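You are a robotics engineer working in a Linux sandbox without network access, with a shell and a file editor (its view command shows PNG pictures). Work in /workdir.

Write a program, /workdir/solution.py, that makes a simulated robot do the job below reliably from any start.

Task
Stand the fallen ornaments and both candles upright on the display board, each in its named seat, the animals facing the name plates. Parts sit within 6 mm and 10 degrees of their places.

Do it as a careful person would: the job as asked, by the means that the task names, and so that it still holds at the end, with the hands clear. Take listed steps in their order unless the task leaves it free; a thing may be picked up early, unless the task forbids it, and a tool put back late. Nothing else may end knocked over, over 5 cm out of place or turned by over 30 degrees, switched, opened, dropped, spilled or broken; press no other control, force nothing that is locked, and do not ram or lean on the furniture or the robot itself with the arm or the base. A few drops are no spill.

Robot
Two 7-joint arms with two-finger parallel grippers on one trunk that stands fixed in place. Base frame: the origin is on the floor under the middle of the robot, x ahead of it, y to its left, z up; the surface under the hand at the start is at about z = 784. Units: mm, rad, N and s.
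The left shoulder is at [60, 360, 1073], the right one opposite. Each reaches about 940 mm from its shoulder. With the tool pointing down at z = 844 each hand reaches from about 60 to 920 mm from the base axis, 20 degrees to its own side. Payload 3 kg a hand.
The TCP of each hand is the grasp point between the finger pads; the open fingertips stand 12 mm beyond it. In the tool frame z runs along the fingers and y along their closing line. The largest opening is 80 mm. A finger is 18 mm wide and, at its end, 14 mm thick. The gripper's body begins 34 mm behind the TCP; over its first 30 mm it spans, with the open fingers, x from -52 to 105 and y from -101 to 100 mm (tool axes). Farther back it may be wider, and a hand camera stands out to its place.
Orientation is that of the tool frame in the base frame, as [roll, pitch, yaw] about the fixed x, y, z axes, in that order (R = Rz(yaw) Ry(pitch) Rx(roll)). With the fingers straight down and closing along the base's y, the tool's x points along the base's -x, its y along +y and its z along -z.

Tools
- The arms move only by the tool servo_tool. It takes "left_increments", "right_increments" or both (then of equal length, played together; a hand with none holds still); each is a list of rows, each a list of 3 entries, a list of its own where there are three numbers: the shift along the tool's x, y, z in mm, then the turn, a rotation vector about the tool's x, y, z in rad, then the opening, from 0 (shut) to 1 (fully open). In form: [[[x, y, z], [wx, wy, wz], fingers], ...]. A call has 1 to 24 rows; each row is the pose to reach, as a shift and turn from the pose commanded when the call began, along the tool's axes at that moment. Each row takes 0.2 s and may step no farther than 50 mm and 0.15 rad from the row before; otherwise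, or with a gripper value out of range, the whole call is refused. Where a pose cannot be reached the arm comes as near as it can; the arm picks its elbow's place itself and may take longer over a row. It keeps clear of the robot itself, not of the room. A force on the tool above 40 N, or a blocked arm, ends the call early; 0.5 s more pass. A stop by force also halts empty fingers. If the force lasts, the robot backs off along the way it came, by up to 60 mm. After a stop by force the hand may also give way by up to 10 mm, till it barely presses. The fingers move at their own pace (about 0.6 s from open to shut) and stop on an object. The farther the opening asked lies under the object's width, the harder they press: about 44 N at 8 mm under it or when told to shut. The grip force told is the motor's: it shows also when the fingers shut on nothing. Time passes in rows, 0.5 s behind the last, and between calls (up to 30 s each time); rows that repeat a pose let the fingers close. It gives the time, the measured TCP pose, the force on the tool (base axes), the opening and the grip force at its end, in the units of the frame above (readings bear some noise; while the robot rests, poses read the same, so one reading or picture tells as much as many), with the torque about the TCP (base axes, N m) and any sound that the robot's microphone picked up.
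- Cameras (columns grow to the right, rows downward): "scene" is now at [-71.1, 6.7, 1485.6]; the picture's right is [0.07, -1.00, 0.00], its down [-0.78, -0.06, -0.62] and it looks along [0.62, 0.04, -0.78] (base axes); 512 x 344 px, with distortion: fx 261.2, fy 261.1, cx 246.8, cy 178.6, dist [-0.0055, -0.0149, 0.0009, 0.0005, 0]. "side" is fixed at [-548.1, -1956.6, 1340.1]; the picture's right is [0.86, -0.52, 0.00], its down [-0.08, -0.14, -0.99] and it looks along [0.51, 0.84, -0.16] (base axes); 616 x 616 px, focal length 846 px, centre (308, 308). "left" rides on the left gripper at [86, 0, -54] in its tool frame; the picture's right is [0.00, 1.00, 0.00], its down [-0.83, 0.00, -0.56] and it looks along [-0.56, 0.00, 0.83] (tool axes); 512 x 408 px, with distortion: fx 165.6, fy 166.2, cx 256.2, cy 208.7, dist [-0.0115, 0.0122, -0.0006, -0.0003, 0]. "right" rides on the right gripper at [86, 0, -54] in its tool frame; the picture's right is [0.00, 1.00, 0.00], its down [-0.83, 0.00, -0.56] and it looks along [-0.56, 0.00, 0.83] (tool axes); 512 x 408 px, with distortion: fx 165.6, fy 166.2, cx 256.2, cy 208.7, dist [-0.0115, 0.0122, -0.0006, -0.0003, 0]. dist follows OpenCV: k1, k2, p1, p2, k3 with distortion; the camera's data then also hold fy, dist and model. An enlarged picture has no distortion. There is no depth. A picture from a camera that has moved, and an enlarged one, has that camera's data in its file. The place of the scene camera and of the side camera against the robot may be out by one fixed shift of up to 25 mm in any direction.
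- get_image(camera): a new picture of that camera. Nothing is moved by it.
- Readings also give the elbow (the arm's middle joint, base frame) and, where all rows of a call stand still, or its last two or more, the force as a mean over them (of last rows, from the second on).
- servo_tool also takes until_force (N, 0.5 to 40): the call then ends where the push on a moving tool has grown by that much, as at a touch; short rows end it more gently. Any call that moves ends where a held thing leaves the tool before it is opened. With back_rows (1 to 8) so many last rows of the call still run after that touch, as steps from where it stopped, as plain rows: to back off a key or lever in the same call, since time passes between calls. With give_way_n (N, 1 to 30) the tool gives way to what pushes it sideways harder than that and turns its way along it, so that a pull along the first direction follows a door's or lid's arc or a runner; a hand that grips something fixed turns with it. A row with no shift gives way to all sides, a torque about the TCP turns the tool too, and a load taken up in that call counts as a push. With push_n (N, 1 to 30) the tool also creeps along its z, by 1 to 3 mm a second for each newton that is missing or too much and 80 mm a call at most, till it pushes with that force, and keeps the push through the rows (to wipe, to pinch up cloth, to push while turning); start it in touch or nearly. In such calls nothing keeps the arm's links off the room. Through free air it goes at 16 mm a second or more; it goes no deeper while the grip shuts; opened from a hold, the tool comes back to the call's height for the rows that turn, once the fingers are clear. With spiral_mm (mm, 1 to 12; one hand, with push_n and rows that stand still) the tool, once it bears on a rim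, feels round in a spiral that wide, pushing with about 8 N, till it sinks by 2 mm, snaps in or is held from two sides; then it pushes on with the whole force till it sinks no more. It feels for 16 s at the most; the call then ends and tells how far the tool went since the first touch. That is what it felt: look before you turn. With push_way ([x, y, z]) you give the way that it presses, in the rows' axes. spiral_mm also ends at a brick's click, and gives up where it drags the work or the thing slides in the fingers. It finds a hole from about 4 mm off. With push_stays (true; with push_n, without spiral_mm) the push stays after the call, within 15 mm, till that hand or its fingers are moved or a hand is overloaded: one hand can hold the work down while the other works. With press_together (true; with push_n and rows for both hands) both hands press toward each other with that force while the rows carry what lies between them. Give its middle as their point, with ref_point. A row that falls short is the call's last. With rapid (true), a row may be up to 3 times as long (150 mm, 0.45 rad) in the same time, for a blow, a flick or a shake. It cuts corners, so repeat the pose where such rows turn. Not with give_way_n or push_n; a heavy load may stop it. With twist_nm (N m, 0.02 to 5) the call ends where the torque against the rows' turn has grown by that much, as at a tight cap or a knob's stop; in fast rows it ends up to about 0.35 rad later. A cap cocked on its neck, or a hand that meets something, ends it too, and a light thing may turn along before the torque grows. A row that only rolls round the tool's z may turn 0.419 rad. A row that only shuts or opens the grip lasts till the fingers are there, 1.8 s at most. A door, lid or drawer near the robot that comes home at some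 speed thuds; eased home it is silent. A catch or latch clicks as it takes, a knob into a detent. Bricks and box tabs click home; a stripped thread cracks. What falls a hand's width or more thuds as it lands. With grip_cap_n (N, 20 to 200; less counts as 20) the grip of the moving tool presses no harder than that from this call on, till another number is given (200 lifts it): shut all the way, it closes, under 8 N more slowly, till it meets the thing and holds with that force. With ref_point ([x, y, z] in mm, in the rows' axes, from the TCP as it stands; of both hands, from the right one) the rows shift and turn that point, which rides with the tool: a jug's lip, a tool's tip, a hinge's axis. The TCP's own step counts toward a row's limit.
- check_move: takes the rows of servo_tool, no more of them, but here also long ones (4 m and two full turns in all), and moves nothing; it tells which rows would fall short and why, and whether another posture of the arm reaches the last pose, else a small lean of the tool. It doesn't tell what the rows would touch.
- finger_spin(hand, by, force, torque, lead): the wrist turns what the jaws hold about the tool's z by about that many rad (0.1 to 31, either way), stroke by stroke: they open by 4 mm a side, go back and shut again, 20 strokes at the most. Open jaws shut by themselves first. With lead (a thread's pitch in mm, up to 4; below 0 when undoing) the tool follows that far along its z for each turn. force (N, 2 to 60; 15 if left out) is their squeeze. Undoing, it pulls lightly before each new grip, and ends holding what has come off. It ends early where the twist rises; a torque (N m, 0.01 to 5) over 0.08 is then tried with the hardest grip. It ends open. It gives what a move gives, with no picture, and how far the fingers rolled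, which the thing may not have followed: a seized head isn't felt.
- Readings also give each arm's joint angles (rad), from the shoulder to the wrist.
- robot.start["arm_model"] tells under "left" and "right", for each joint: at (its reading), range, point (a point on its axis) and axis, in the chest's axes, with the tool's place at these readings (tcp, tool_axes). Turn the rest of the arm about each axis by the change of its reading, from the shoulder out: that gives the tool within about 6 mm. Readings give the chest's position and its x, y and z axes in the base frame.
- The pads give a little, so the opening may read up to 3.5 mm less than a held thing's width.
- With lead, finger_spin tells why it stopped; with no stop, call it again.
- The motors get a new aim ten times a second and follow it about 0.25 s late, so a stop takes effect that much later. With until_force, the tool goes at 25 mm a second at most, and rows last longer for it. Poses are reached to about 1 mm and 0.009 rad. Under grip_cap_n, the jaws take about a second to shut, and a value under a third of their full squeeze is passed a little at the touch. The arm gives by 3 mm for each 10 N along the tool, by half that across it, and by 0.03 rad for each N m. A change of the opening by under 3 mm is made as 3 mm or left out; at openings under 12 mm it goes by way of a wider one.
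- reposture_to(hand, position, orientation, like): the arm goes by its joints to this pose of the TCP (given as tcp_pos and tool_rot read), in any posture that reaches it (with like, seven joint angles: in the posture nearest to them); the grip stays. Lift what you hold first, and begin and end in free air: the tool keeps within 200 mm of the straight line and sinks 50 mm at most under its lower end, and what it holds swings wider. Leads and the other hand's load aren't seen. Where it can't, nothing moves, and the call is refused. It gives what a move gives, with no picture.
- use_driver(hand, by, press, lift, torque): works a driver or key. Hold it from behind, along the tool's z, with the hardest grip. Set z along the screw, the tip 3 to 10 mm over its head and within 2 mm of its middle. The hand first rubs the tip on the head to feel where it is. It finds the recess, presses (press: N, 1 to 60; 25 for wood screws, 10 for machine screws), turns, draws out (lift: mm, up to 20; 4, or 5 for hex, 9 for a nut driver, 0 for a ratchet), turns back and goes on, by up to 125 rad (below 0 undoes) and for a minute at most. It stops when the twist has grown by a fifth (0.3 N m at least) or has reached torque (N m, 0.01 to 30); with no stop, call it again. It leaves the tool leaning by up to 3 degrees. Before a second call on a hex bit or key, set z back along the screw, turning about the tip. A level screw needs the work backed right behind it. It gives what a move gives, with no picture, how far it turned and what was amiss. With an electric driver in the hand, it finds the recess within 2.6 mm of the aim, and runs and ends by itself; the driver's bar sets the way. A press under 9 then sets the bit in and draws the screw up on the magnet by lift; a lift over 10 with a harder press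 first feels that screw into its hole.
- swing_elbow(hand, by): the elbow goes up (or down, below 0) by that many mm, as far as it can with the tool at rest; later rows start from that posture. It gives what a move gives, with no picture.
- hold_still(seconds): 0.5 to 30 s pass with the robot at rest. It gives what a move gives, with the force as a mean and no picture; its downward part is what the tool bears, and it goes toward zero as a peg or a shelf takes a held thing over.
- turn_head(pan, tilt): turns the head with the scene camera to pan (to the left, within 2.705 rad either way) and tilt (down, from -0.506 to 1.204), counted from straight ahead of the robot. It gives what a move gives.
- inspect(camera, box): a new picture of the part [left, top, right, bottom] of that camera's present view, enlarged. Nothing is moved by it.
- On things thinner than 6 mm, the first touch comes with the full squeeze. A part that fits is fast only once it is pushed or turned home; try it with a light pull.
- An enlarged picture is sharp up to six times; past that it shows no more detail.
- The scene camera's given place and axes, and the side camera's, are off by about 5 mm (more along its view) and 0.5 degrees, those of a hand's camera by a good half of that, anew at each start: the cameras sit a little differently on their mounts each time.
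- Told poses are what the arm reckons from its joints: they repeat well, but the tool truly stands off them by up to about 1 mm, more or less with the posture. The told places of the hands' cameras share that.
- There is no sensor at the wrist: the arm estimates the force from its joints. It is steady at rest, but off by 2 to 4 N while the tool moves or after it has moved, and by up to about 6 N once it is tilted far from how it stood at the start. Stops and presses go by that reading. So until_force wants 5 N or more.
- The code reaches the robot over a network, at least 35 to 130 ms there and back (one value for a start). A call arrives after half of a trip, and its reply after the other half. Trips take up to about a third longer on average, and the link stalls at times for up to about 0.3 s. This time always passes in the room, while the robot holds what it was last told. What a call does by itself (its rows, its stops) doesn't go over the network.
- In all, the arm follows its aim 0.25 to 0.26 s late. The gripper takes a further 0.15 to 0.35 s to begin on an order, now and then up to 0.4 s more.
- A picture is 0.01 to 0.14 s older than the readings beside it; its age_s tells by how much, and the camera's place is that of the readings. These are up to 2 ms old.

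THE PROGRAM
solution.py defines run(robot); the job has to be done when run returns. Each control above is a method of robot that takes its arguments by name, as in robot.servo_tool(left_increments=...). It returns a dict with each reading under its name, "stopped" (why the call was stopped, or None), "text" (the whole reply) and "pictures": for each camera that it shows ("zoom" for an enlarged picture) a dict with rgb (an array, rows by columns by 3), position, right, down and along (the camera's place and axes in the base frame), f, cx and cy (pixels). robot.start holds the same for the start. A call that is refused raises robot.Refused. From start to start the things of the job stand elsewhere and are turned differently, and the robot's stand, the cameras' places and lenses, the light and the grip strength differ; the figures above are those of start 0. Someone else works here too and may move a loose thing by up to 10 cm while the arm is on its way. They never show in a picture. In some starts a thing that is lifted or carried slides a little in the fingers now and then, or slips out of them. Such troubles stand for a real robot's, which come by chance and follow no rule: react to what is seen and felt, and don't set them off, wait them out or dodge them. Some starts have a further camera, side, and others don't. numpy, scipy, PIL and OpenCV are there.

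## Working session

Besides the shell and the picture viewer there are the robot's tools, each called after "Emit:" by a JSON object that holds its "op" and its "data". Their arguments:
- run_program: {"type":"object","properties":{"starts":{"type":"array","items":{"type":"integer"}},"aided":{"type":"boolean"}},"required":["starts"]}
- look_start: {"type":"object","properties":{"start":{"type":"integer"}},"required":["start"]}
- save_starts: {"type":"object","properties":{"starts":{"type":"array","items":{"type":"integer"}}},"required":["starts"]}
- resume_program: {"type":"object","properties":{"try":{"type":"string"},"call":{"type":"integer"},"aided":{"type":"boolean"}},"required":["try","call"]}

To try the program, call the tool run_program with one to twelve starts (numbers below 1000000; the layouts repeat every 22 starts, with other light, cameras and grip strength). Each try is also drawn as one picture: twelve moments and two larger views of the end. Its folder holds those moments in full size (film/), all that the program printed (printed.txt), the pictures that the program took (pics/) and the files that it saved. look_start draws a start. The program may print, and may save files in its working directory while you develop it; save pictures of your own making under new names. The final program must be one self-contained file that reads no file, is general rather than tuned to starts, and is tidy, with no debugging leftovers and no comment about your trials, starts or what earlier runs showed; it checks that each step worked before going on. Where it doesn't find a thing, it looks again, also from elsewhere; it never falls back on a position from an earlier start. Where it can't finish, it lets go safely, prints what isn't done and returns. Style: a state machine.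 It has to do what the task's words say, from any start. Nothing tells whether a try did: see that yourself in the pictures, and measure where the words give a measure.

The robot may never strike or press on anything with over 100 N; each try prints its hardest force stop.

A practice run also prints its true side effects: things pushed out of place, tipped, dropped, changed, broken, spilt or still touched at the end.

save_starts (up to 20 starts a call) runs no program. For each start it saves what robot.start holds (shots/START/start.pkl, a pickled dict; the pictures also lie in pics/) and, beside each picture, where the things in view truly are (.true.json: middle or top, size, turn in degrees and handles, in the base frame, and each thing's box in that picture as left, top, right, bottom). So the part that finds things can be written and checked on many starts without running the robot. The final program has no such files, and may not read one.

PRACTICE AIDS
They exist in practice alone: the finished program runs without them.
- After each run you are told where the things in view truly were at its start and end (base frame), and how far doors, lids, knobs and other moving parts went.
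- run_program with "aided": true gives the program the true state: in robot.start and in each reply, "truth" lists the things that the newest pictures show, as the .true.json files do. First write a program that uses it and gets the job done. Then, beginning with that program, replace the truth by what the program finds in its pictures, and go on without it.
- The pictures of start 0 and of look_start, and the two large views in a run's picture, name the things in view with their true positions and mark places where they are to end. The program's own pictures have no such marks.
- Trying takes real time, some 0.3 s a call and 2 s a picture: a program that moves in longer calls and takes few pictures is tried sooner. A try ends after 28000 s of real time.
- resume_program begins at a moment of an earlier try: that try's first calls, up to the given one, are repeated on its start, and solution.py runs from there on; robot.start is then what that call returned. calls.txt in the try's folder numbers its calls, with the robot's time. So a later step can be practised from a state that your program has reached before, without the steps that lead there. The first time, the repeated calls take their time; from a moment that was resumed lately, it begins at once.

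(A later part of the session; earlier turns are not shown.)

View /tmp/p342.png

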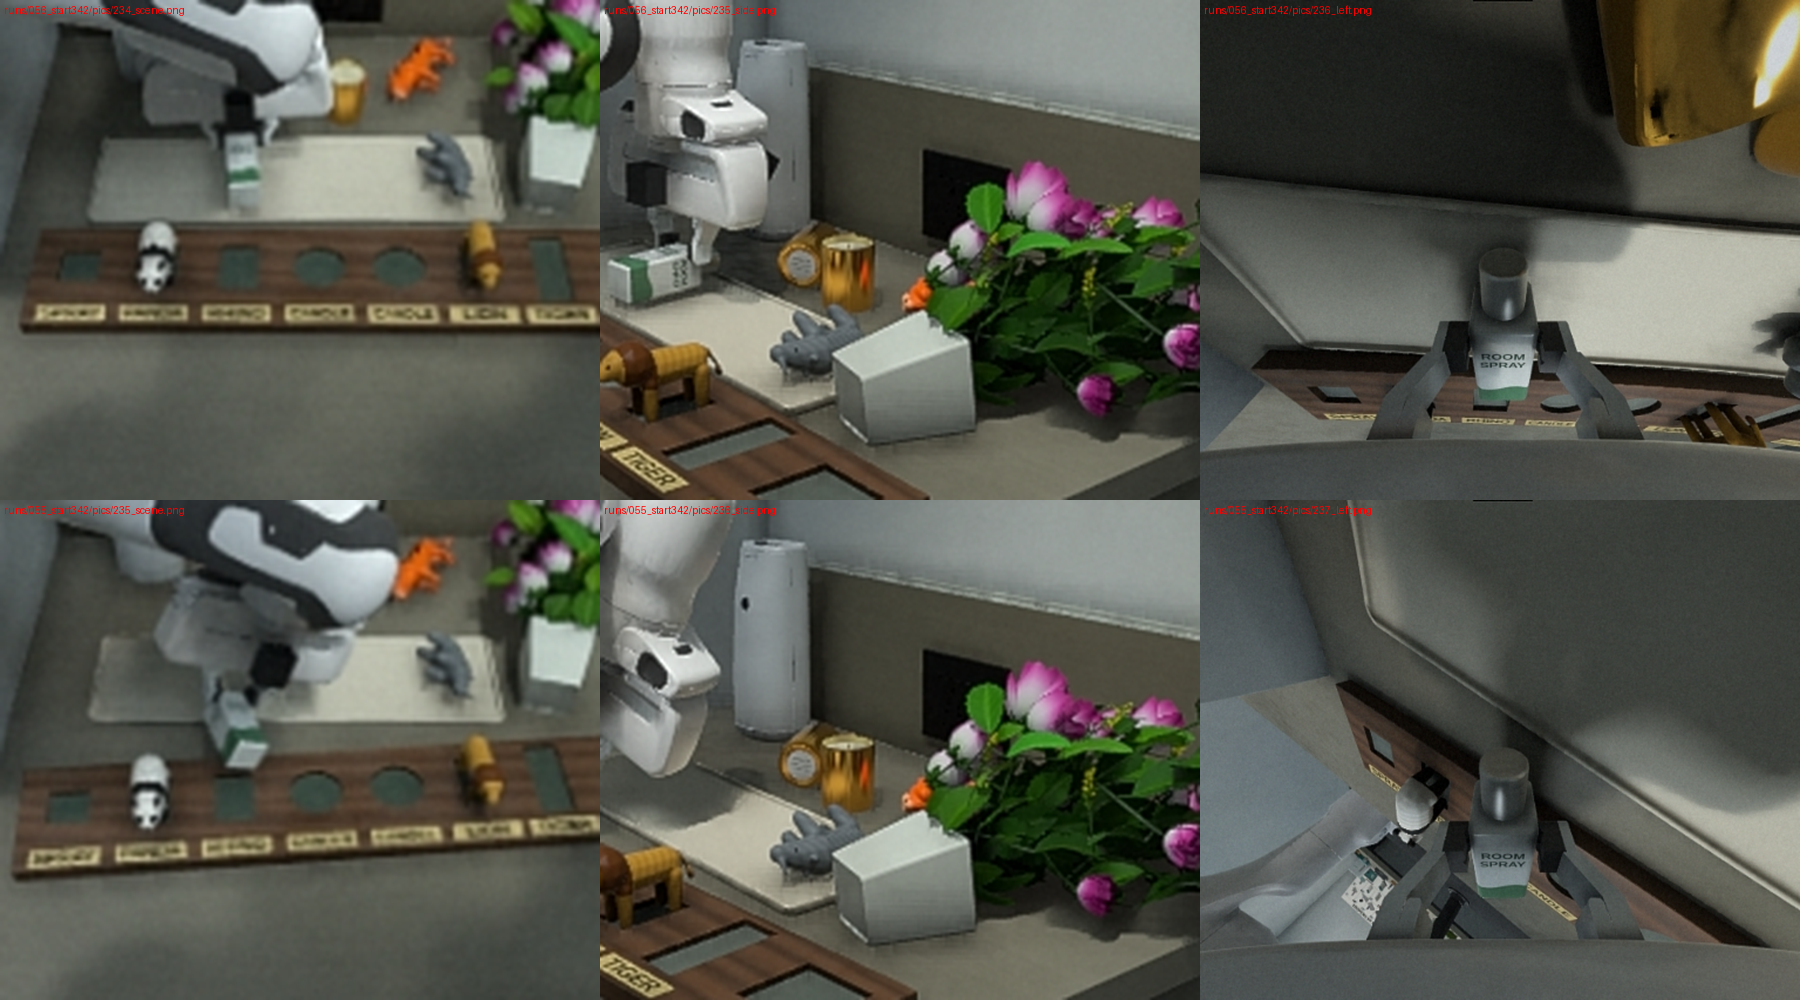

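```bash
cd /workdir && wc -l src/* && cat src/80_skills.py
```

```text
   181 src/10_geometry.py
   164 src/30_arm.py
   289 src/35_shapes.py
    45 src/36_room.py
   276 src/40_hand.py
   180 src/50_camera.py
    94 src/52_board.py
   325 src/54_finder.py
   102 src/60_cell.py
    93 src/62_reach.py
   108 src/64_survey.py
   203 src/66_search.py
   333 src/70_plans.py
   190 src/80_skills.py
   187 src/90_job.py
  2770 total


# ------------------------------------------------------------------ handling

RIM_HEIGHT = 4.7
DRAG_PRESS, DRAG_N = 2.5, 25.0
RIM_SEARCH = ((0, 0), (0, 0), (2.5, 0), (-2.5, 0), (0, 2), (0, -2), (0, 0))


def grip(hand, thing, grasp, frame):
    """Shuts the fingers on the thing at this pose, and checks by their opening that they hold it as meant."""
    width = hand.shut()
    least = 0.55 * min(thing.shape.least_width, grasp.width) if grasp.rough else grasp.width - 9
    if not least < width < min(grasp.width + 6, grasp.opening - 3):
        raise Trouble(f"the {hand.name} hand met {width:.0f} mm in place of the {thing.name}'s {grasp.width:.0f} mm")
    off = apply(inverse(frame @ grasp.tool), hand.tool[:3, 3]) * (1, 0, 1)
    hand.load, hand.grasp = thing, Grasp(grasp.tool @ pose(None, off), grasp.width)


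def close_in(hand, thing, goal):
    if hand.line(backed(goal, 45), 10, PULL_N) or hand.feel(goal) > 4:
        raise Trouble(f"the {hand.name} hand met something on its way to the {thing.name}")


def pick_up(thing, reach, views):
    """Grips the thing. Returns False, without touching it, if a last look calls for another plan."""
    hand, grasp, shape = reach.hand, reach.grasp, thing.shape
    cell = hand.cell
    hand.other.park()
    hand.open(grasp.opening)
    reach.enter()
    views.insert(0, zoom_on(cell.cameras[hand.name], shape, thing.pose))
    locate(cell, thing, views)
    place = nearest(shape.variants(thing.pose), reach.place)
    goal = place @ grasp.tool
    if departs(goal, reach.goal, 8, 8) or clearance(pick_obstacles(cell, thing), approaches(goal[None]), grasp.opening)[0] < 0:
        return False
    thing.failed_grips.append(goal)
    close_in(hand, thing, goal)
    grip(hand, thing, grasp, place)
    thing.failed_grips.pop()
    thing.made_way = thing.seat is not None
    thing.pose, thing.seat, thing.picked_at = None, None, place
    thing.picks[reach.purpose] += 1
    return True


def measure_load(hand, helper):
    """Sees how the held thing sits in the fingers, with the hand's own camera and one that looks from the side."""
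    shape = hand.load.shape
    views = [zoom_on(camera, shape, hand.load_pose) for camera in (helper, hand.cell.cameras[hand.name])]
    squared = shape.folds > 1 and not shape.leafy and hand.width < hand.grasp.width + 1.5
    frame = fit_held(shape, hand.load_pose, backed(hand.tool, -PAD_MIDDLE), views, hand.cell.screens(), squared)
    hand.grasp = Grasp(inverse(frame) @ hand.tool, hand.grasp.width)
    return views


def has_sagged(hand):
    """Looks whether a pot has turned in the fingers under its own weight, which swings its flowers far."""
    before = hand.grasp
    if hand.load.shape.leafy:
        measure_load(hand, hand.cell.cameras["scene"])
    return departs(hand.grasp.tool, before.tool, 12, 8)


def hand_over(gives):
    """Passes the held thing to the other hand. Returns False if it has moved in the fingers too far for this plan."""
    giver, taker, grasp = gives.hand, gives.takes.hand, gives.takes.grasp
    thing, planned = giver.load, giver.grasp
    giver.travel(gives.joints[-1], gives.goal)
    if has_sagged(giver):
        return False
    taker.open(grasp.opening)
    gives.takes.enter()
    measure_load(giver, giver.cell.cameras[taker.name])
    goal = giver.load_pose @ grasp.tool
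    if departs(giver.grasp.tool, planned.tool, 12, 15) or passing_gap(giver.grasp, grasp, inverse(giver.tool) @ goal) < 1:
        return False
    close_in(taker, thing, goal)
    grip(taker, thing, grasp, giver.load_pose)
    let_go(giver)
    taker.check({"stopped": None})
    return True


def let_go(hand):
    """Opens the fingers and draws the hand back along them."""
    opening = hand.grasp.opening
    hand.load = hand.grasp = None
    hand.open(opening)
    hand.line(backed(hand.tool, APPROACH), 6, PULL_N)


def post_watch(holder, goal):
    """Brings the other hand's camera to watch a setting down; if there is no room, the head's has to do."""
    reach = plan_watch(holder, goal)
    if reach:
        reach.hand.open(OPENING)
        reach.enter()
    return holder.cell.cameras[reach.hand.name if reach else "scene"]


def lower(hand, goal):
    """Feels down to the goal and a little beyond. Returns how far above it the held thing came to bear."""
    hand.settle(shifted(goal, Z * (POCKET_DEPTH + 4)))
    hand.feel(shifted(goal, -Z * 7), 2)
    return hand.tool[2, 3] - goal[2, 3]


def set_down(reach):
    """Sets the held thing on the reach's place and returns the views of it there.

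    Returns None, still holding it, if it or the board has moved too far for this plan.
    """
    hand, thing, place, seat = reach.hand, reach.hand.load, reach.place, reach.seat
    cell = hand.cell
    hand.other.park()
    reach.enter()
    watcher = post_watch(hand, reach.goal)
    if not board_stays(cell, overview(cell)):
        return None
    for attempt, aside in enumerate(RIM_SEARCH):
        for height in (HOVER, 16, 13)[bool(attempt):]:
            if hand.line(shifted(place @ hand.grasp.tool, Z * height), 6, PULL_N):
                raise Trouble(f"the {thing.name} met something on its way down")
            believed = hand.load_pose
            measure_load(hand, watcher)
            goal = place @ hand.grasp.tool
            if departs(goal, reach.goal, 15, 15) or clearance(cell.obstacles(hand), descents(goal[None]), hand.grasp.opening)[0] < 0:
                return None
            if height < HOVER and not departs(believed, hand.load_pose, 1.2, 2):
                break
        height = lower(hand, shifted(goal, (*aside, 0)))
        measure_load(hand, watcher)
        if not seat or (height < RIM_HEIGHT and (sits_in(cell, seat, hand.load_pose) or attempt == len(RIM_SEARCH) - 1)):
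            thing.pose = hand.load_pose
            let_go(hand)
            return [zoom_on(camera, thing.shape, thing.pose) for camera in (watcher, cell.cameras[hand.name])]
        hand.line(shifted(hand.tool, Z * 8), 4, PULL_N)
    raise Trouble(f"the {thing.name} does not go into its seat")


def shift_aside(hand):
    """Lifts the gripped thing a little and lays it down farther from the others."""
    thing, start = hand.load, hand.tool
    reach = plan_shifting(hand, thing, hand.grasp, thing.picked_at)
    if reach:
        shift = (reach.place - thing.picked_at)[:3, 3]
        hand.line(shifted(start, Z * 12 + shift * (0.5, 0, 0)), 4, PULL_N)
        hand.line(shifted(start, Z * 12 + shift), 5, PULL_N)
        hand.feel(shifted(hand.tool, Z * (start[2, 3] - hand.tool[2, 3])), 2)
    thing.pose = shifted(thing.picked_at, (hand.tool - start)[:3, 3] * (1, 1, 0))
    let_go(hand)


def drag_out(thing, reach):
    """Presses lightly on top of the thing with the shut fingers and draws it along the table to the reach's place."""
    hand = reach.hand
    hand.other.park()
    hand.open(0)
    reach.enter()
    thing.picks["drag"] += 1
    if hand.line(shifted(reach.goal, Z * DRAG_HOVER), 4, TOUCH_N) or hand.feel(shifted(reach.goal, -Z * DRAG_HOVER), 0.8) < 1.5:
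        raise Trouble(f"the {hand.name} hand did not meet the top of the {thing.name}")
    hand.line(shifted(hand.tool, -Z * DRAG_PRESS))
    start = hand.tool
    hand.line(shifted(start, (reach.place - thing.pose)[:3, 3]), 4, DRAG_N)
    thing.pose = shifted(thing.pose, (hand.tool - start)[:3, 3] * (1, 1, 0))
    hand.line(reach.entry, 6, PULL_N)


def sits_in(cell, seat, frame):
    """Whether a thing at this pose stands in the seat: in place, facing the right way, with no foot on the rim."""
    off = inverse(nearest(seat.poses(cell.board), frame)) @ frame
    feet = apply(off, border(np.zeros(3), seat.half - 4, seat.round)[0])
    return not departs(off, np.eye(4), 5, 180 if seat.round else 8) and is_upright(off) and feet[:, 2].max() < RIM_HEIGHT


def check_seat(cell, thing, views):
    """Measures whether the thing stands in a free seat of its name, and notes that seat."""
    shape, screens, thing.seat = thing.shape, cell.screens(thing), None
    for seat in cell.free_seats(thing) if is_upright(thing.pose) else ():
        off = (seat.poses(cell.board)[0] - thing.pose)[:3, 3]
        if np.linalg.norm(off) < 12:
            free = fit(shape, thing.pose, views, SEATED_PLAY, screens)
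            flush = fit(shape, shifted(levelled(thing.pose), Z * off[2]), views, FLUSH_PLAY, screens)
            on_rim = mean_agreement(shape, free, views, screens) > mean_agreement(shape, flush, views, screens) + 0.05
            thing.pose = free if on_rim else flush
            thing.seat = seat if sits_in(cell, seat, thing.pose) else None
    return thing.seat is not None
```

```bash
cd /workdir && cat src/90_job.py
```

```text
# --------------------------------------------------------- the state machine

MOST_TROUBLES, MOST_PICKS, MOST_REPLANS = 60, 18, 4
LAY_AFTER, ABANDON_AFTER = 4, 8       # troubles with one load
WAYS_TO_SEAT, LAY, CLEAR, SHIFT, DRAG = ("seat", "stand", "pass"), ("lay",), ("clear",), ("shift",), ("drag",)


class Job:
    """Each state is a method that does one step, checks it and returns the next state."""

    def __init__(self, robot):
        self.cell = Cell(robot)
        self.aligned = False
        self.thing = self.purposes = self.views = self.reach = None
        self.replans = self.troubles = self.load_troubles = 0

    @property
    def holder(self):
        return next((hand for hand in self.cell.hands.values() if hand.load), None)

    def run(self):
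        state = self.align
        while state:
            try:
                state = state()
            except Trouble as trouble:
                print(f"{state.__name__}: {trouble}")
                self.troubles += 1
                if self.thing and state != self.recover:
                    self.thing.setbacks += 1
                    self.load_troubles += 1
                state = self.recover if self.troubles < MOST_TROUBLES else self.finish

    def align(self):
        align_cameras(self.cell)
        self.aligned = True
        return self.survey

    def survey(self):
        self.thing = None
        survey(self.cell)
        return self.choose

    def hindering(self, things, due):
        """Those of the things that leave too little room for the work on the due ones, the worst first."""
        def room(thing):
            if thing.shape.leafy:
                return ball_gaps(thing.balls[None], self.cell.room_wanted(due))[0] / AMPLE_POT_ROOM
            return ball_gaps(thing.balls[None], self.cell.room_wanted(due, 110, 70))[0] / FINGER_ROOM

        return sorted((thing for thing in things if thing not in due and room(thing) < 1), key=room)

    def agenda(self):
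        """What to try next, the best first: things, each with the purposes to move it for.

        A round says how often a thing may have been moved for a purpose that does not end in its seat.
        A thing that has left its seat to make way goes back when the others are done.
        """
        able = [thing for thing in sorted(self.cell.placed(), key=lambda thing: thing.setbacks // 4)
                if thing.setbacks < MOST_SETBACKS and thing.picks.total() < MOST_PICKS]
        small, pots = ([thing for thing in able if thing.shape.leafy == leafy and not thing.seat] for leafy in (False, True))
        due = [thing for thing in small if not thing.made_way] or small
        crowding_pots = [pot for pot in pots if any(ball_gaps(thing.balls[None], pot.balls)[0] < POT_ROOM for thing in due)]
        rounds = ((crowding_pots, SHIFT, 1), (due, WAYS_TO_SEAT, 2), (self.hindering(pots, due), SHIFT, 3),
                  (due, LAY, 1), (due, SHIFT, 1), (due, CLEAR, 1), (due, DRAG, 5), (self.hindering(able, due), CLEAR, 2),
                  (due, WAYS_TO_SEAT, 5), (due, LAY, 5), (due, SHIFT, 3), (due, CLEAR, 3),
                  (small, WAYS_TO_SEAT, 5), (pots, WAYS_TO_SEAT, 5), (pots, SHIFT, 3), (pots, LAY, 5), (pots, CLEAR, 4))
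        tries = [(thing, tuple(one for one in purposes if one in ("seat", "pass") or thing.picks[one] < most))
                 for things, purposes, most in rounds for thing in things]
        return [(thing, purposes) for thing, purposes in dict.fromkeys(tries) if purposes]

    def choose(self):
        looks = {}
        for self.thing, self.purposes in self.agenda():
            self.views = looks[self.thing] = looks.get(self.thing) or examine(self.cell, self.thing)
            if not self.thing.seat and check_seat(self.cell, self.thing, self.views):
                return self.survey
            dragging, self.replans = self.purposes == DRAG, 0
            self.reach = plan_drag(self.cell, self.thing) if dragging else plan_pick(self.cell, self.thing, self.purposes)
            if self.reach:
                return self.drag if dragging else self.pick
        lost = [thing for thing in self.cell.things if thing.pose is None and thing.setbacks < MOST_SETBACKS]
        return self.survey if lost else self.finish

    def count_replan(self):
        self.replans += 1
        if self.replans > MOST_REPLANS:
            self.replans = 0
            raise Trouble(f"no plan for the {self.thing.name} holds")

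    def pick(self):
        if not pick_up(self.thing, self.reach, self.views):
            self.count_replan()
            self.reach = plan_pick(self.cell, self.thing, self.purposes)
            return self.pick if self.reach else self.choose
        self.purposes, self.load_troubles = (self.reach.purpose,), 0
        return self.shift if self.reach.purpose == "shift" else self.lift

    def shift(self):
        shift_aside(self.holder)
        return self.recover

    def drag(self):
        drag_out(self.thing, self.reach)
        return self.recover

    def lift(self):
        self.holder.withdraw()
        has_sagged(self.holder)
        return self.route

    def route(self):
        """Plans where the held thing goes next, as it now sits in the fingers."""
        hand, thing = self.holder, self.thing
        suited = [purpose for purpose in ("seat", *self.purposes, *WAYS_TO_SEAT)
                  if purpose != "shift" and np.isfinite(purpose_cost(thing.shape, hand.grasp, purpose))]
        only_lay = self.purposes == CLEAR or self.load_troubles >= LAY_AFTER
        for purpose in LAY if only_lay else dict.fromkeys((*suited, "seat", "lay")):
            self.reach = plan_onward(hand, thing, hand.grasp, purpose, thing.picked_at)
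            if self.reach:
                return self.pass_on if purpose == "pass" else self.place
        return self.abandon

    def pass_on(self):
        if hand_over(self.reach):
            self.purposes = ("stand",)
        else:
            self.count_replan()
        self.holder.other.park()
        return self.route

    def place(self):
        self.views = set_down(self.reach)
        if self.views:
            return self.verify
        self.count_replan()
        self.holder.other.park()
        return self.lift

    def verify(self):
        cell, thing = self.cell, self.thing
        locate(cell, thing, self.views)
        if self.reach.seat:
            if not check_seat(cell, thing, self.views):
                raise Trouble(f"the {thing.name} does not stand in its seat")
            print(f"the {thing.name} stands in its seat")
        return self.survey

    def abandon(self):
        """Lowers the held thing straight down until it bears on something, and lets go."""
        hand = self.holder
        hand.feel(shifted(hand.tool, Z * (TABLE_HEIGHT - 5 - self.thing.shape.lowest(hand.load_pose))))
        self.thing.pose = hand.load_pose
        let_go(hand)
        raise Trouble(f"there was no way on for the {self.thing.name}")

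    def recover(self):
        """Frees the hands, and goes on with what one of them holds or else with a new look round."""
        for hand in self.cell.hands.values():
            if hand.lost_load:
                hand.load = hand.grasp = None
            if not hand.load and hand.fingers == 0:
                hand.open(max(hand.width + 12, 30))
        for hand in sorted(self.cell.hands.values(), key=lambda hand: hand.load is not None) if self.cell.board is not None else ():
            hand.withdraw()
        if not self.holder:
            return self.survey if self.aligned else self.align
        self.holder.other.park()
        return self.lift if self.load_troubles < ABANDON_AFTER else self.abandon

    def finish(self):
        """Lets go, takes the hands clear and tells what is not done."""
        steps = [self.abandon] * bool(self.holder)
        steps += [self.cell.park_hands, *(hand.park for hand in self.cell.hands.values())] * self.aligned
        for step in steps:
            try:
                step()
            except Trouble as trouble:
                print(f"finish: {trouble}")
        undone = [thing.name for thing in self.cell.things if not thing.seat]
        print("Not done: " + ", ".join(undone) if undone else "All things stand in their seats.")


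def run(robot):
    Job(robot).run()
```

```bash
cd /workdir && cat src/40_hand.py
```

```text
# -------------------------------------------------------------------- motion

HOMES = ((310, 420, 1080), (240, 600, 1130))
TRAVEL_MARGIN = 22.0
FREE_GAP = 18.0
LONGEST_HOP = 0.9
TOUCH_N, PULL_N, FIRM_N, GRIP_N = 7.0, 15.0, 14.0, 40.0


class Hand:
    """One arm with its gripper: readings, planned travel and guarded straight moves."""

    def __init__(self, cell, name):
        start = cell.robot.start
        self.cell, self.name = cell, name
        self.arm = Arm(start["arm_model"][name], pose(np.array(start["chest axes"]).T, start["chest position"]))
        self.fingers = min(1.0, start[name + "_width"] / OPENING)
        self.load = self.grasp = None
        self.travelled, self.shunned, self.barred = 0.0, np.zeros((0, 7)), []
        self.random = np.random.default_rng(0)
        joints, costs = self.arm.postures(np.array([hanging((x, math.copysign(y, self.arm.shoulder[1]), z)) for x, y, z in HOMES]))
        self.homes = joints[np.arange(len(HOMES)), costs.argmin(1)]

    def reading(self, key):
        return self.cell.readings[f"{self.name}_{key}"]

    @property
    def tool(self):
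        return pose(Rotation.from_euler("xyz", self.reading("tool_rot")).as_matrix(), self.reading("tcp_pos"))

    @property
    def joints(self):
        return np.array(self.reading("joint angles"))

    @property
    def width(self):
        return self.reading("width")

    @property
    def other(self):
        return self.cell.hands[HANDS[1 - HANDS.index(self.name)]]

    @property
    def load_pose(self):
        return self.tool @ inverse(self.grasp.tool)

    @property
    def lost_load(self):
        return self.load is not None and self.width < 0.5 * min(self.load.shape.least_width, self.grasp.width)

    def load_balls(self):
        return self.grasp.carried(self.load.shape) if self.load else None

    def solid(self, joints=None, opening=None, gripper=True):
        """Boxes and balls of this arm, as an obstacle to the other one."""
        tools, links = self.arm.outline((self.joints if joints is None else joints)[None])
        balls = [links[0], self.arm.column, move_balls(tools[0], WRIST_BALLS)]
        if not gripper:
            return [], balls
        if self.load:
            balls.append(move_balls(tools[0], self.load_balls()))
        return Gripper.at(self.width if opening is None else opening).boxes.moved(tools[0]), balls

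    def gap(self, joints, obstacles, opening, load=None):
        """Clearance of the whole arm and of a load (balls in the tool frame) at each posture."""
        tools, links = self.arm.outline(joints)
        gap = np.minimum(obstacles.hand_gap(tools, opening), obstacles.ball_gap(links))
        gap = np.minimum(gap, ball_gaps(move_balls(tools, Gripper.at(opening).points[::3]), self.arm.column))
        if load is not None:
            gap = np.minimum(gap, np.minimum(obstacles.ball_gap(move_balls(tools, load)), self.arm.load_gap(tools, links, load)))
        return gap

    def way_free(self, a, b, obstacles, margin):
        joints = np.linspace(a, b, int(np.abs(b - a).max() / 0.045) + 2)
        if self.barred and cdist(joints, self.barred, "chebyshev").min() < 0.06:
            return False
        load = self.load_balls()
        return all((self.gap(part, obstacles, self.width, load) >= margin(part)).all()
                   for part in (joints[2::5], joints) if len(part))

    def detours(self, start, goal, count, spread):
        """Postures that put the tool above or beside its straight way."""
        mix = np.clip(self.random.uniform(-0.2, 1.2, (count, 1)), 0, 1)
        joints = start + (goal - start) * mix + self.random.normal(0, spread, (count, 7))
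        tools = self.arm.outline(np.vstack([start, goal, joints]))[0]
        offsets = self.random.uniform((-200, -120, 0), (80, 120, 300), (count, 3)) * self.random.random((count, 1)) ** 0.7
        tools[2:, :3, 3] = tools[0, :3, 3] + (tools[1, :3, 3] - tools[0, :3, 3]) * mix + offsets
        joints, found = self.arm.refine(tools[2:], joints, 12, False)
        return joints[found]

    def find_way(self, goal, obstacles):
        """Postures to pass on a clear way to the goal: a lazily checked road map. Only its ends may be tight."""
        def margin(joints):
            widening = tight + 80 * np.abs(joints[:, None] - ends).max(2)
            return np.minimum(widening.min(1), np.clip(tight.min(), room, TRAVEL_MARGIN))

        start, load, room = self.joints, self.load_balls(), TRAVEL_MARGIN
        ends = np.array([start, goal])
        tight = self.gap(ends, obstacles, self.width, load)
        if tight[1] < -5:
            raise Blocked(f"the {self.name} hand's goal is not clear")
        tight -= 0.25 * np.abs(tight) + 1
        if self.way_free(start, goal, obstacles, margin):
            return [goal]
        for count, spread, room in ((50, 0.05, TRAVEL_MARGIN), (120, 0.25, 12), (240, 0.6, 3)):
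            nodes = np.vstack([ends, self.detours(start, goal, count, spread)])
            gaps = self.gap(nodes, obstacles, self.width, load)
            usable = (gaps > margin(nodes) + 3) | (np.arange(len(nodes)) < 2)
            nodes, toll = nodes[usable], np.maximum(0, 50 - gaps[usable]) / 100
            height = self.arm.outline(nodes)[0][:, 2, 3]
            toll += (height - height.min()) / (250 if self.load else 1000)
            length = cdist(*[nodes * (1.5, 1.5, 1, 1.2, 0.7, 0.7, 0.4)] * 2) + 0.2 + (toll[:, None] + toll[None]) / 2
            checked = set()
            for _ in range(3 * count):
                total, before = dijkstra(length, indices=0, return_predecessors=True)
                if not np.isfinite(total[1]):
                    break
                way = [1]
                while way[0] != 0:
                    way.insert(0, before[way[0]])
                for a, b in zip(way, way[1:]):
                    if (a, b) not in checked and not self.way_free(nodes[a], nodes[b], obstacles, margin):
                        length[a, b] = length[b, a] = 0
                        break
                    checked.add((a, b))
                else:
                    return list(nodes[way[1:]])
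        raise Blocked(f"no clear way for the {self.name} hand")

    def hop(self, a, b, tool=None):
        """Goes from posture to posture, in pieces so short that the tool stays near the straight line of each.

        Returns False if the arm has taken another posture on the way.
        """
        tools = self.arm.outline(np.linspace(a, b, 11))[0]
        places, target = tools[:, :3, 3], tools[-1] if tool is None else tool
        astray = np.linalg.norm(places - np.linspace(places[0], places[-1], 11), axis=1).max()
        if astray < 100 and places[:, 2].min() > places[[0, -1], 2].min() - 30 and np.abs(b - a)[:6].max() < LONGEST_HOP:
            try:
                self.check(self.cell.call("reposture_to", hand=self.name, position=target[:3, 3].tolist(),
                                          orientation=euler(target[:3, :3]), like=b.tolist()))
                if departs(self.tool, target, 8, 5):
                    raise Trouble(f"the {self.name} hand did not arrive")
                return np.abs(self.joints - b).max() < 0.3
            except Refusal:
                if np.abs(b - a).max() < 0.3:
                    self.line(target)
                    return np.abs(self.joints - b).max() < 0.3
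        return self.hop(a, (a + b) / 2) and self.hop((a + b) / 2, b, tool)

    def travel(self, goal, tool=None):
        """Goes through free air to a posture. If that fails, the goal is shunned and the way on is barred."""
        self.withdraw()
        self.travelled, self.cell.cameras[self.name].anchor = self.cell.readings["time_s"], None
        target, way = self.arm.outline(goal[None])[0][0] if tool is None else tool, []
        try:
            for _ in range(4):
                way = [self.joints] + self.find_way(goal, self.cell.obstacles(self))
                while len(way) > 1 and self.hop(way[0], way[1], tool if len(way) == 2 else None):
                    way.pop(0)
                if len(way) == 1 or not departs(self.tool, target, 8, 5):
                    self.barred.clear()
                    return
            raise Trouble(f"the {self.name} arm does not keep to its way")
        except Trouble:
            self.shunned = np.vstack([self.shunned, goal])
            if not way:
                self.barred.clear()
            elif np.abs(way[1] - self.joints).max() > 0.2:
                self.barred.append(self.joints + 0.12 * (way[1] - self.joints) / np.abs(way[1] - self.joints).max())
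            raise

    def park(self):
        """Takes the hand to the first of its homes that the things on the table leave room for."""
        self.home = self.homes[np.minimum(self.gap(self.homes, self.cell.obstacles(), self.width), 5).argmax()]
        if np.abs(self.joints - self.home).max() > 0.15:
            try:
                self.travel(self.home)
            except Blocked:
                self.other.step_aside()
                self.travel(self.home)

    def step_aside(self):
        """Makes room for the other hand by a straight move away from it. A load stays over the table."""
        obstacles, load, tool = self.cell.obstacles(self), self.load_balls(), self.tool
        least = min(FREE_GAP, self.gap(self.joints[None], obstacles, self.width, load)[0]) - 1
        apart = (tool - self.other.tool)[:3, 3]
        ways = unit([way for way in itertools.product((-1, 0, 1), (-1, 0, 1), (0, 0.5)) if any(way)])
        gains = ways @ unit(apart) - 0.5 * ways[:, 2]
        for way in ways[np.argsort(-gains)[:(gains > 0).sum()]] if np.linalg.norm(apart) < 450 else ():
            tools = np.array([shifted(tool, way * distance) for distance in range(10, 91, 10)])
            path = self.arm.follow(self.joints, tools)
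            over_table = load is None or self.cell.on_table(tools[-1, :3, 3] + 100 * way)
            if over_table and path is not None and self.gap(path, obstacles, self.width, load).min() > least:
                self.line(tools[-1], 10, PULL_N)
                return

    def check(self, reply):
        if self.load and "left the tool" in (reply["stopped"] or ""):
            self.shut()
        if self.lost_load:
            raise Trouble(f"the {self.load.name} slipped out of the {self.name} hand")
        if reply["stopped"]:
            raise Trouble(reply["stopped"])

    def line(self, target, step=25.0, touch=None):
        """Moves straight to the target. With touch (N) it ends at a touch, and then returns True."""
        options = {"until_force": touch} if touch else {}
        for _ in range(4):
            change = inverse(self.tool) @ target
            shift, spin = change[:3, 3], rotvec(change[:3, :3])
            count = max(1, math.ceil(max(np.linalg.norm(shift) / step, np.linalg.norm(spin) / 0.1)))
            rows = [[(shift * k / count).tolist(), (spin * k / count).tolist(), self.fingers]
                    for k in range(1, min(count, 24) + 1)]
            reply = self.cell.call("servo_tool", **{self.name + "_increments": rows}, **options)
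            if touch and "as much as was asked" in (reply["stopped"] or ""):
                self.check({"stopped": None})
                return True
            self.check(reply)
            if not departs(self.tool, target, 3, 2):
                break
        if departs(self.tool, target, 6, 3):
            raise Trouble(f"the {self.name} hand fell short")
        return False

    def feel(self, target, step=4.0):
        """Moves toward the target until a touch that recurs at once. Returns how far it is from the target."""
        for attempt in range(5):
            before = self.tool
            if not self.line(target, step, TOUCH_N) or (attempt and difference(before, self.tool)[0] < 2):
                break
        return difference(self.tool, target)[0]

    def withdraw(self):
        """Leaves a tight place by the straight ways that have the most room. A load first rises above the board."""
        obstacles, load = self.cell.obstacles(self), self.load_balls()
        for _ in range(5):
            low = self.load and self.load.shape.lowest(self.load_pose) < self.cell.board[2, 3] + 4
            if not low and self.gap(self.joints[None], obstacles, self.width, load)[0] > FREE_GAP:
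                return
            tool, options = self.tool, []
            back, inward = -tool[:3, 2], unit((self.arm.shoulder - tool[:3, 3]) * (1, 0.3, 0))
            ways = [Z, Z + 0.4 * inward, Z + inward]
            if load is None or back[2] > 0.3:
                ways += [back, back + Z, 3 * back + Z, back + inward]
            for way, toll in zip(unit(ways), (0, 0.1, 0.2, 0.05, 0.1, 0.1, 0.2)):
                tools = np.array([shifted(tool, way * distance) for distance in (3, 8, 15, 22, 30, 40, 50)[:5 if low else 7]])
                path = self.arm.follow(self.joints, tools)
                if path is not None:
                    options.append((np.exp(-self.gap(path, obstacles, self.width, load) / 8).sum() + toll, tools[-1]))
            if not options:
                return
            self.line((options[0] if low else min(options, key=lambda one: one[0]))[1], 6, PULL_N)

    def settle(self, target):
        """Moves straight to the target and takes out the error that remains."""
        for _ in range(3):
            if departs(self.tool, target, 0.35, 0.25):
                self.line(target)

    def open(self, opening):
        self.fingers = float(np.clip(opening / OPENING, 0, 1))
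        for _ in range(3):
            if abs(self.width - self.fingers * OPENING) > 2:
                self.cell.call("servo_tool", **{self.name + "_increments": [[[0, 0, 0], [0, 0, 0], self.fingers]]})

    def shut(self):
        self.fingers = 0.0
        for _ in range(3):
            self.cell.call("servo_tool", grip_cap_n=GRIP_N, **{self.name + "_increments": [[[0, 0, 0], [0, 0, 0], 0.0]]})
            if self.reading("gripper_force") > FIRM_N:
                break
        return self.width
```

```bash
cd /workdir && cat src/60_cell.py src/62_reach.py src/36_room.py; grep -n "def fit_held" -A42 src/54_finder.py; grep -n "def zoom_on" -A16 src/*.py; cat tools/build.sh
```

```text
# ------------------------------------------------------- what the robot knows

class Thing:
    """One thing of the job. Its pose is None while it is held or has not been found."""

    def __init__(self, name):
        self.name, self.shape = name, SHAPES[name]
        self.pose = self.picked_at = self.seat = self.last_seen = None
        self.picks, self.setbacks, self.failed_grips, self.misses = collections.Counter(), 0, [], []
        self.made_way = False

    @property
    def balls(self):
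        return move_balls(self.pose, self.shape.balls)

    @property
    def centre(self):
        return apply(self.pose, self.shape.centre)


class Cell:
    """The robot with its latest readings, and the places of everything round it."""

    def __init__(self, robot):
        self.robot, self.readings = robot, dict(robot.start)
        self.hands = {name: Hand(self, name) for name in HANDS}
        self.cameras = {name: Camera(self, name) for name in HANDS + ("scene",)}
        self.things = [Thing(name) for name in ORDER]
        self.freshener = None
        self.board = self.room = None

    def call(self, control, **arguments):
        try:
            reply = getattr(self.robot, control)(**arguments)
        except self.robot.Refused as refusal:
            raise Refusal(f"{control} was refused: {refusal}") from None
        self.readings.update(reply)
        return reply

    def park_hands(self):
        """Takes both hands out of the way, first the one that came last."""
        for hand in sorted(self.hands.values(), key=lambda hand: -hand.travelled):
            hand.park()

    def on_board(self, points):
        return (np.abs(apply(inverse(self.board), points)[..., :2]) < BOARD_HALF).all(-1)

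    def in_board(self, points):
        return self.on_board(points) & (points[:, 2] < self.board[2, 3] + 1)

    def sunk(self, shape, frame):
        """How deep a thing at this pose would be in the table or in the board's wood."""
        places, radii = apply(inverse(self.board) @ frame, shape.spheres[:, :3]), shape.spheres[:, 3]
        depths = np.minimum(radii - places[:, 2], (BOARD_HALF - np.abs(places[:, :2])).min(1))
        for seat in SEATS:
            beside = (np.abs(places - seat.centre)[:, :2] - seat.half).max(1) + radii
            depths = np.minimum(depths, np.maximum(beside, radii - places[:, 2] - POCKET_DEPTH))
        return max(depths.max(), TABLE_HEIGHT - shape.lowest(frame))

    def on_table(self, point):
        place = apply(inverse(self.room), point)[:2]
        return any((place > low).all() and (place < high).all() for low, high in TABLE_TOP)

    def has_room(self, thing, frame):
        """Whether the thing can be at this pose, which it cannot within another one, the wall or the pillar."""
        walls, centre = Boxes([(self.room, *box) for box in FURNITURE[1:3]]), apply(frame, thing.shape.centre)
        return walls.distance(apply(frame, thing.shape.spheres[:, :3])).min() > -20 and all(
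            np.linalg.norm(centre - other.centre) > 28 for other in self.placed(thing))

    def ground(self, point):
        """About the height of what a thing at this place lies on."""
        return self.board[2, 3] - (2 if self.on_board(point) else BOARD_THICKNESS - 2)

    def placed(self, without=None):
        return [thing for thing in self.things if thing.pose is not None and thing is not without]

    def free_seats(self, thing):
        taken = [other.seat for other in self.things if other is not thing]
        return [seat for seat in SEATS if seat.name == thing.name and seat not in taken]

    def room_wanted(self, things, height=30, radius=35):
        """Balls where these things lie, and one at this height over each of their free seats."""
        over_seats = np.array([(*(seat.centre + Z * height), radius) for thing in things for seat in self.free_seats(thing)])
        return np.vstack([NOTHING, move_balls(self.board, over_seats.reshape(-1, 4)), *(thing.balls for thing in things)])

    def screens(self, without=None):
        """The balls of everything that stands on the table."""
        freshener = [] if self.freshener is None else [move_balls(self.freshener, FRESHENER)]
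        return [thing.balls for thing in self.placed(without)] + freshener

    def obstacles(self, hand=None, without=None, parked=False, more=()):
        """The room and the placed things, and for a given hand the other arm, as it stands or parked."""
        boxes = [(self.room, *box) for box in FURNITURE] + [(self.board, *BOARD_BOX), (np.eye(4), *ROBOT_STAND), *more]
        balls = [one + (0, 0, 0, 2) for one in self.screens(without)]
        if self.freshener is None:
            boxes.append((self.room, *BEHIND_BOARD))
        if hand:
            other_boxes, other_balls = hand.other.solid(hand.other.home if parked else None)
            boxes, balls = boxes + other_boxes, balls + other_balls
        return Obstacles(boxes, balls)


# ------------------------------------------------------------------ reaching

class Reach:
    """A hand's way to a goal: through free air to the entry, and straight on from there.

    The planners add what it is for: the thing's place at the goal, the grasp on it and its purpose,
    the seat, or the other hand's reach to take the thing over.
    """

    def __init__(self, hand, way, joints, cost, number):
        self.hand, self.entry, self.goal = hand, way[0], way[-1]
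        self.joints, self.cost, self.number = joints, cost, number
        self.place = self.grasp = self.purpose = self.seat = self.takes = None

    def enter(self):
        self.hand.travel(self.joints[0], self.entry)


def crowding(gaps, least, ample):
    """What it costs to pass this close to something; under the least gap it cannot be done."""
    return np.where(gaps < least, np.inf, 2 * (np.maximum(0, ample - gaps) / (ample - least)) ** 2)


def reaches(hand, ways, costs, obstacles, limit=192, load=NOTHING):
    """Yields those of the ways (n, k, 4, 4) that the arm can follow, roughly the cheapest first."""
    order, waiting = np.argsort(costs)[:min(limit, np.isfinite(costs).sum())], []
    while len(order):
        batch, order = order[:24], order[24:]
        joints, effort = hand.arm.postures(ways[batch, -1])
        tools, links = hand.arm.outline(joints.reshape(-1, 7))
        effort += crowding(np.minimum(obstacles.ball_gap(links), hand.arm.load_gap(tools, links, load)), 10, 45).reshape(effort.shape)
        effort += costs[batch, None] + 0.06 * np.abs(joints - hand.joints).sum(2)
        effort += 3 * (np.abs(joints[:, :, None] - hand.shunned).max(3) < 0.4).sum(2)
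        for number, postures, efforts in zip(batch, joints, effort):
            waiting += [(efforts[k], number, postures[k]) for k in np.argsort(efforts)[:min(3, np.isfinite(efforts).sum())]]
        waiting.sort(key=lambda one: one[0])
        while waiting and (not len(order) or waiting[0][0] < costs[order[0]] + 1):
            cost, number, posture = waiting.pop(0)
            path = hand.arm.follow(posture, ways[number])
            if path is None:
                continue
            tools, links = hand.arm.outline(path)
            own = ball_gaps(move_balls(tools, np.vstack([Gripper.at(OPENING).points, WRIST_BALLS])), hand.arm.column)
            if min(obstacles.ball_gap(links).min(), hand.arm.load_gap(tools, links, load).min()) > 8 and own.min() > 20:
                waiting = [one for one in waiting if one[1] != number]
                yield Reach(hand, ways[number], path, cost, number)


def viewpoints(hand, target, attitudes, distances):
    """Tool poses from which the hand's camera looks at the target; an attitude is (yaw, lean)."""
    mount = hand.cell.cameras[hand.name].mount
    tools = [hanging((0, 0, 0), yaw, lean) for yaw, lean in attitudes]
    return np.array([shifted(tool, target - apply(tool @ mount, Z * distance)) for distance in distances for tool in tools])


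def plan_view(hand, points, distance, obstacles, screens, toll, leans):
    """A reach for a clear view of the points. The toll gives the costs of the ways (n, 3) from them to the eye."""
    target = points.mean(0)
    tools = viewpoints(hand, target, itertools.product(range(0, 360, 20), leans), (distance, distance + 60, distance + 130))
    eyes = apply(tools, hand.cell.cameras[hand.name].mount[:3, 3])
    costs = crowding(obstacles.hand_gap(tools, hand.width), 20, 45) + np.linalg.norm(eyes - target, axis=1) / 120
    costs += toll(unit(eyes - target)) + [6 * screens.hide(eye, points).mean() for eye in eyes]
    return next(reaches(hand, tools[:, None], costs, obstacles), None)


def plan_look(hand, points, distance, earlier=(), subject=None):
    """A reach for a view from above, and from another side than the earlier eyes had."""
    def toll(ways):
        apart = np.arccos(np.clip(ways @ unit(np.reshape(earlier, (-1, 3)) - points.mean(0)).T, -1, 1)) / DEG
        return np.maximum(0, 0.7 - ways[:, 2]) * 4 + np.maximum(0, 50 - apart).sum(1) / 12

    cell = hand.cell
    leaves = [move_balls(subject.pose, subject.shape.foliage)] if subject else []
    screens = Obstacles([(np.eye(4), *ROBOT_STAND)], [hand.arm.column, *cell.screens(subject), *leaves])
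    return plan_view(hand, points, distance, cell.obstacles(hand, parked=True), screens, toll, (0, 20, -20, 40))


def plan_watch(holder, goal):
    """A reach for the other hand to watch from the side while the holder sets its load down and draws back."""
    cell, shape, tools = holder.cell, holder.load.shape, np.array([shifted(goal, Z * 16), goal, backed(goal, 35), backed(goal, 70)])
    path, room = holder.arm.follow(holder.joints, tools), cell.obstacles(holder.other)
    if path is None:
        return None
    solids = [holder.solid(joints, holder.grasp.opening) for joints in path]
    swaying = holder.arm.outline(path)[1].reshape(-1, 4) + (0, 0, 0, 18)
    obstacles = Obstacles(room.boxes.boxes + [box for boxes, _ in solids for box in boxes],
                          [room.balls, swaying] + [one for _, balls in solids for one in balls[1:]])
    frame = tools[0] @ inverse(holder.grasp.tool)
    screens = Obstacles(solids[0][0], holder.solid(path[0], gripper=False)[1] + cell.screens() + [move_balls(frame, shape.foliage)])
    return plan_view(holder.other, shape.landmarks(frame), 200, obstacles, screens,
                     lambda ways: 5 * (1 - np.abs(ways @ goal[:3, 1])), (0, 15, 30, 42))


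# ---------------------------------------------- the board and the room round it
# Places are in the board's frame: origin in the middle of its top, x away from the name plates.
# The room's frame is the board's as it is first found.

TABLE_HEIGHT = 784.0
BOARD_HALF = np.array([65.0, 340.0])
BOARD_THICKNESS = 17.0
POCKET_DEPTH, FELT_DEPTH = 6.0, 3.2
PLATE_X, PLATE_Z, PLATE_HALF = -51.5, 1.0, np.array([9.45, 34.4])
SEAT_X = 11.0
TABLE_TOP = (((-340, -380), (417, 385)), ((-340, 0), (-20, 520)))
FURNITURE = (
    ((-333, -369, -800), (417, 1200, -BOARD_THICKNESS)),                      # table
    ((412, -1500, -800), (700, 1500, 1500)),                                  # wall
    ((-28, 377, -20), (417, 513, 1500)),                                      # pillar
    ((-90, 505, -20), (417, 1200, 1500)),                                     # other people's things
    ((200, -1500, -800), (417, -495, -40)),                                   # dresser
    ((355, -1500, -40), (417, -495, 1500)),                                   # mirror
    ((220, -1500, 140), (417, -510, 1500)))                                   # curtain
BOARD_BOX = ((*-BOARD_HALF, -BOARD_THICKNESS), (*BOARD_HALF, 0))
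TRAY_BOX = ((78, -175, -20), (236, 335, 60))
BEHIND_BOARD = ((70, -480, -20), (417, 385, 205))
FRESHENER = Shape.strung(np.array([0, 0, 20, 46]), np.array([0, 0, 185, 46]))
ROBOT_STAND = ((-400, -500, 0), (170, 500, 742))                              # in the base frame


class Seat:
    def __init__(self, name, y, length, width):
        self.name, self.centre, self.half = name, np.array([SEAT_X, y, 0.0]), np.array([length, width]) / 2
        self.round = name == "candle"

    def poses(self, board):
        """The ways in which its thing may stand in it; an animal has one, facing the name plate."""
        folds = SHAPES[self.name].folds
        return np.array([board @ pose(turn(Z, 180 + 360 * k / folds), self.centre - Z * POCKET_DEPTH) for k in range(folds)])


SEATS = [Seat("spray", 289.6, 38.7, 38.7), Seat("panda", 206.7, 54.6, 36.2), Seat("rhino", 123.8, 57.6, 39.2),
         Seat("candle", 40.8, 53.1, 53.1), Seat("candle", -42.2, 53.1, 53.1), Seat("lion", -123.3, 57.1, 31.2),
         Seat("tiger", -200.4, 87.9, 33.2), Seat("pot", -295.6, 59.5, 59.5)]

# The pot comes last, because its flowers overhang the seats beside it.
ORDER = ("panda", "rhino", "lion", "spray", "candle", "candle", "tiger", "pot")
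298:def fit_held(shape, believed, pads, views, screens, squared):
299-    """The pose of a held thing in two views, from the side and along the fingers. A far slip needs better proof.
300-
301-    A squared thing lies flat on both pads, so that it can only slide along them.
302-    """
303-    def tried(guess, reaches, play=HELD_POT_PLAY if shape.leafy else SQUARED_PLAY if squared else HELD_PLAY, bonus=0.0):
304-        frame = fit(shape, guess, views, play, screens, reaches, pads)
305-        score = np.average([proof(frame, view) for view in views], weights=weights)
306-        sunk = views[0].camera.cell.sunk(shape, frame)
307-        return score + bonus - np.dot(difference(believed, frame, gripped), (0.003, 0.0015)) - 0.03 * max(0, sunk - 2), frame
308-
309-    def proof(frame, view):
310-        if not shape.leafy:
311-            return agreement(shape, frame, view, screens)
312-        on_edges, count = outline_match(shape, frame, view, screens)
313-        return on_edges * 1.2 * count / (count + 40)
314-
315-    gripped = apply(inverse(believed), pads[:3, 3])
316-    shown = np.array([len(visible_outline(shape, believed, view, screens)[0]) for view in views])
317-    weights = np.clip(shown / AMPLE_POINTS, (0.2, 1 if shape.leafy else 0.2), 1) ** 2 * (1.5 if shape.leafy else 2, 1)
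318-    found = [(0.33, believed), tried(believed, NEAR_SEARCH), tried(believed, WIDE_SEARCH)]
319-    if squared:
320-        found.append(tried(believed, NEAR_SEARCH[2:], SNUG_PLAY, 0.08))
321-    start = flat_on_pads(believed, pads) if shape.leafy else believed
322-    for swings, enough in ((NEAR_SWINGS, np.inf),) if shape.leafy else ((NEAR_SWINGS, GOOD), (FAR_SWINGS, SURE)):
323-        if max(score for score, _ in found) < enough:
324-            found += [tried(guess, NEAR_SEARCH[1:]) for guess in slip_guesses(shape, start, pads, views, weights, screens, swings)]
325-    return max(found, key=lambda one: one[0])[1]
src/66_search.py:7:def zoom_on(camera, shape, frame):
src/66_search.py-8-    """An enlarged picture of a thing."""
src/66_search.py-9-    pot_alone = shape.leafy and camera.hand
src/66_search.py-10-    view = camera.look([(*apply(frame, Z * 40), 100) if pot_alone else (*apply(frame, shape.centre), shape.radius + 35)])
src/66_search.py-11-    return anchored(camera, view, shape, frame)
src/66_search.py-12-
src/66_search.py-13-
src/66_search.py-14-def anchored(camera, view, shape, frame):
src/66_search.py-15-    """The view set true by the board's edges. A hand's camera keeps that correction until its arm travels on."""
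src/66_search.py-16-    cell, correction = camera.cell, camera.anchor
src/66_search.py-17-    if correction is None and cell.on_board(frame[:3, 3]):
src/66_search.py-18-        board, met = calibrate(cell.board, [view], NEARBY_PLAY, FIXED, cell.screens() + [move_balls(frame, shape.balls)])
src/66_search.py-19-        correction = cell.board @ inverse(board) if met > 0.6 else None
src/66_search.py-20-        camera.anchor = correction if camera.hand else None
src/66_search.py-21-    if correction is not None:
src/66_search.py-22-        view.told = correction @ view.told
src/66_search.py-23-    return view
#!/bin/bash
# usage: tools/build.sh [dev files] : solution.py from the modules and optional dev files
cat /workdir/src/*.py "$@" > /workdir/solution.py; python3 -m py_compile /workdir/solution.py && wc -l /workdir/solution.py
```

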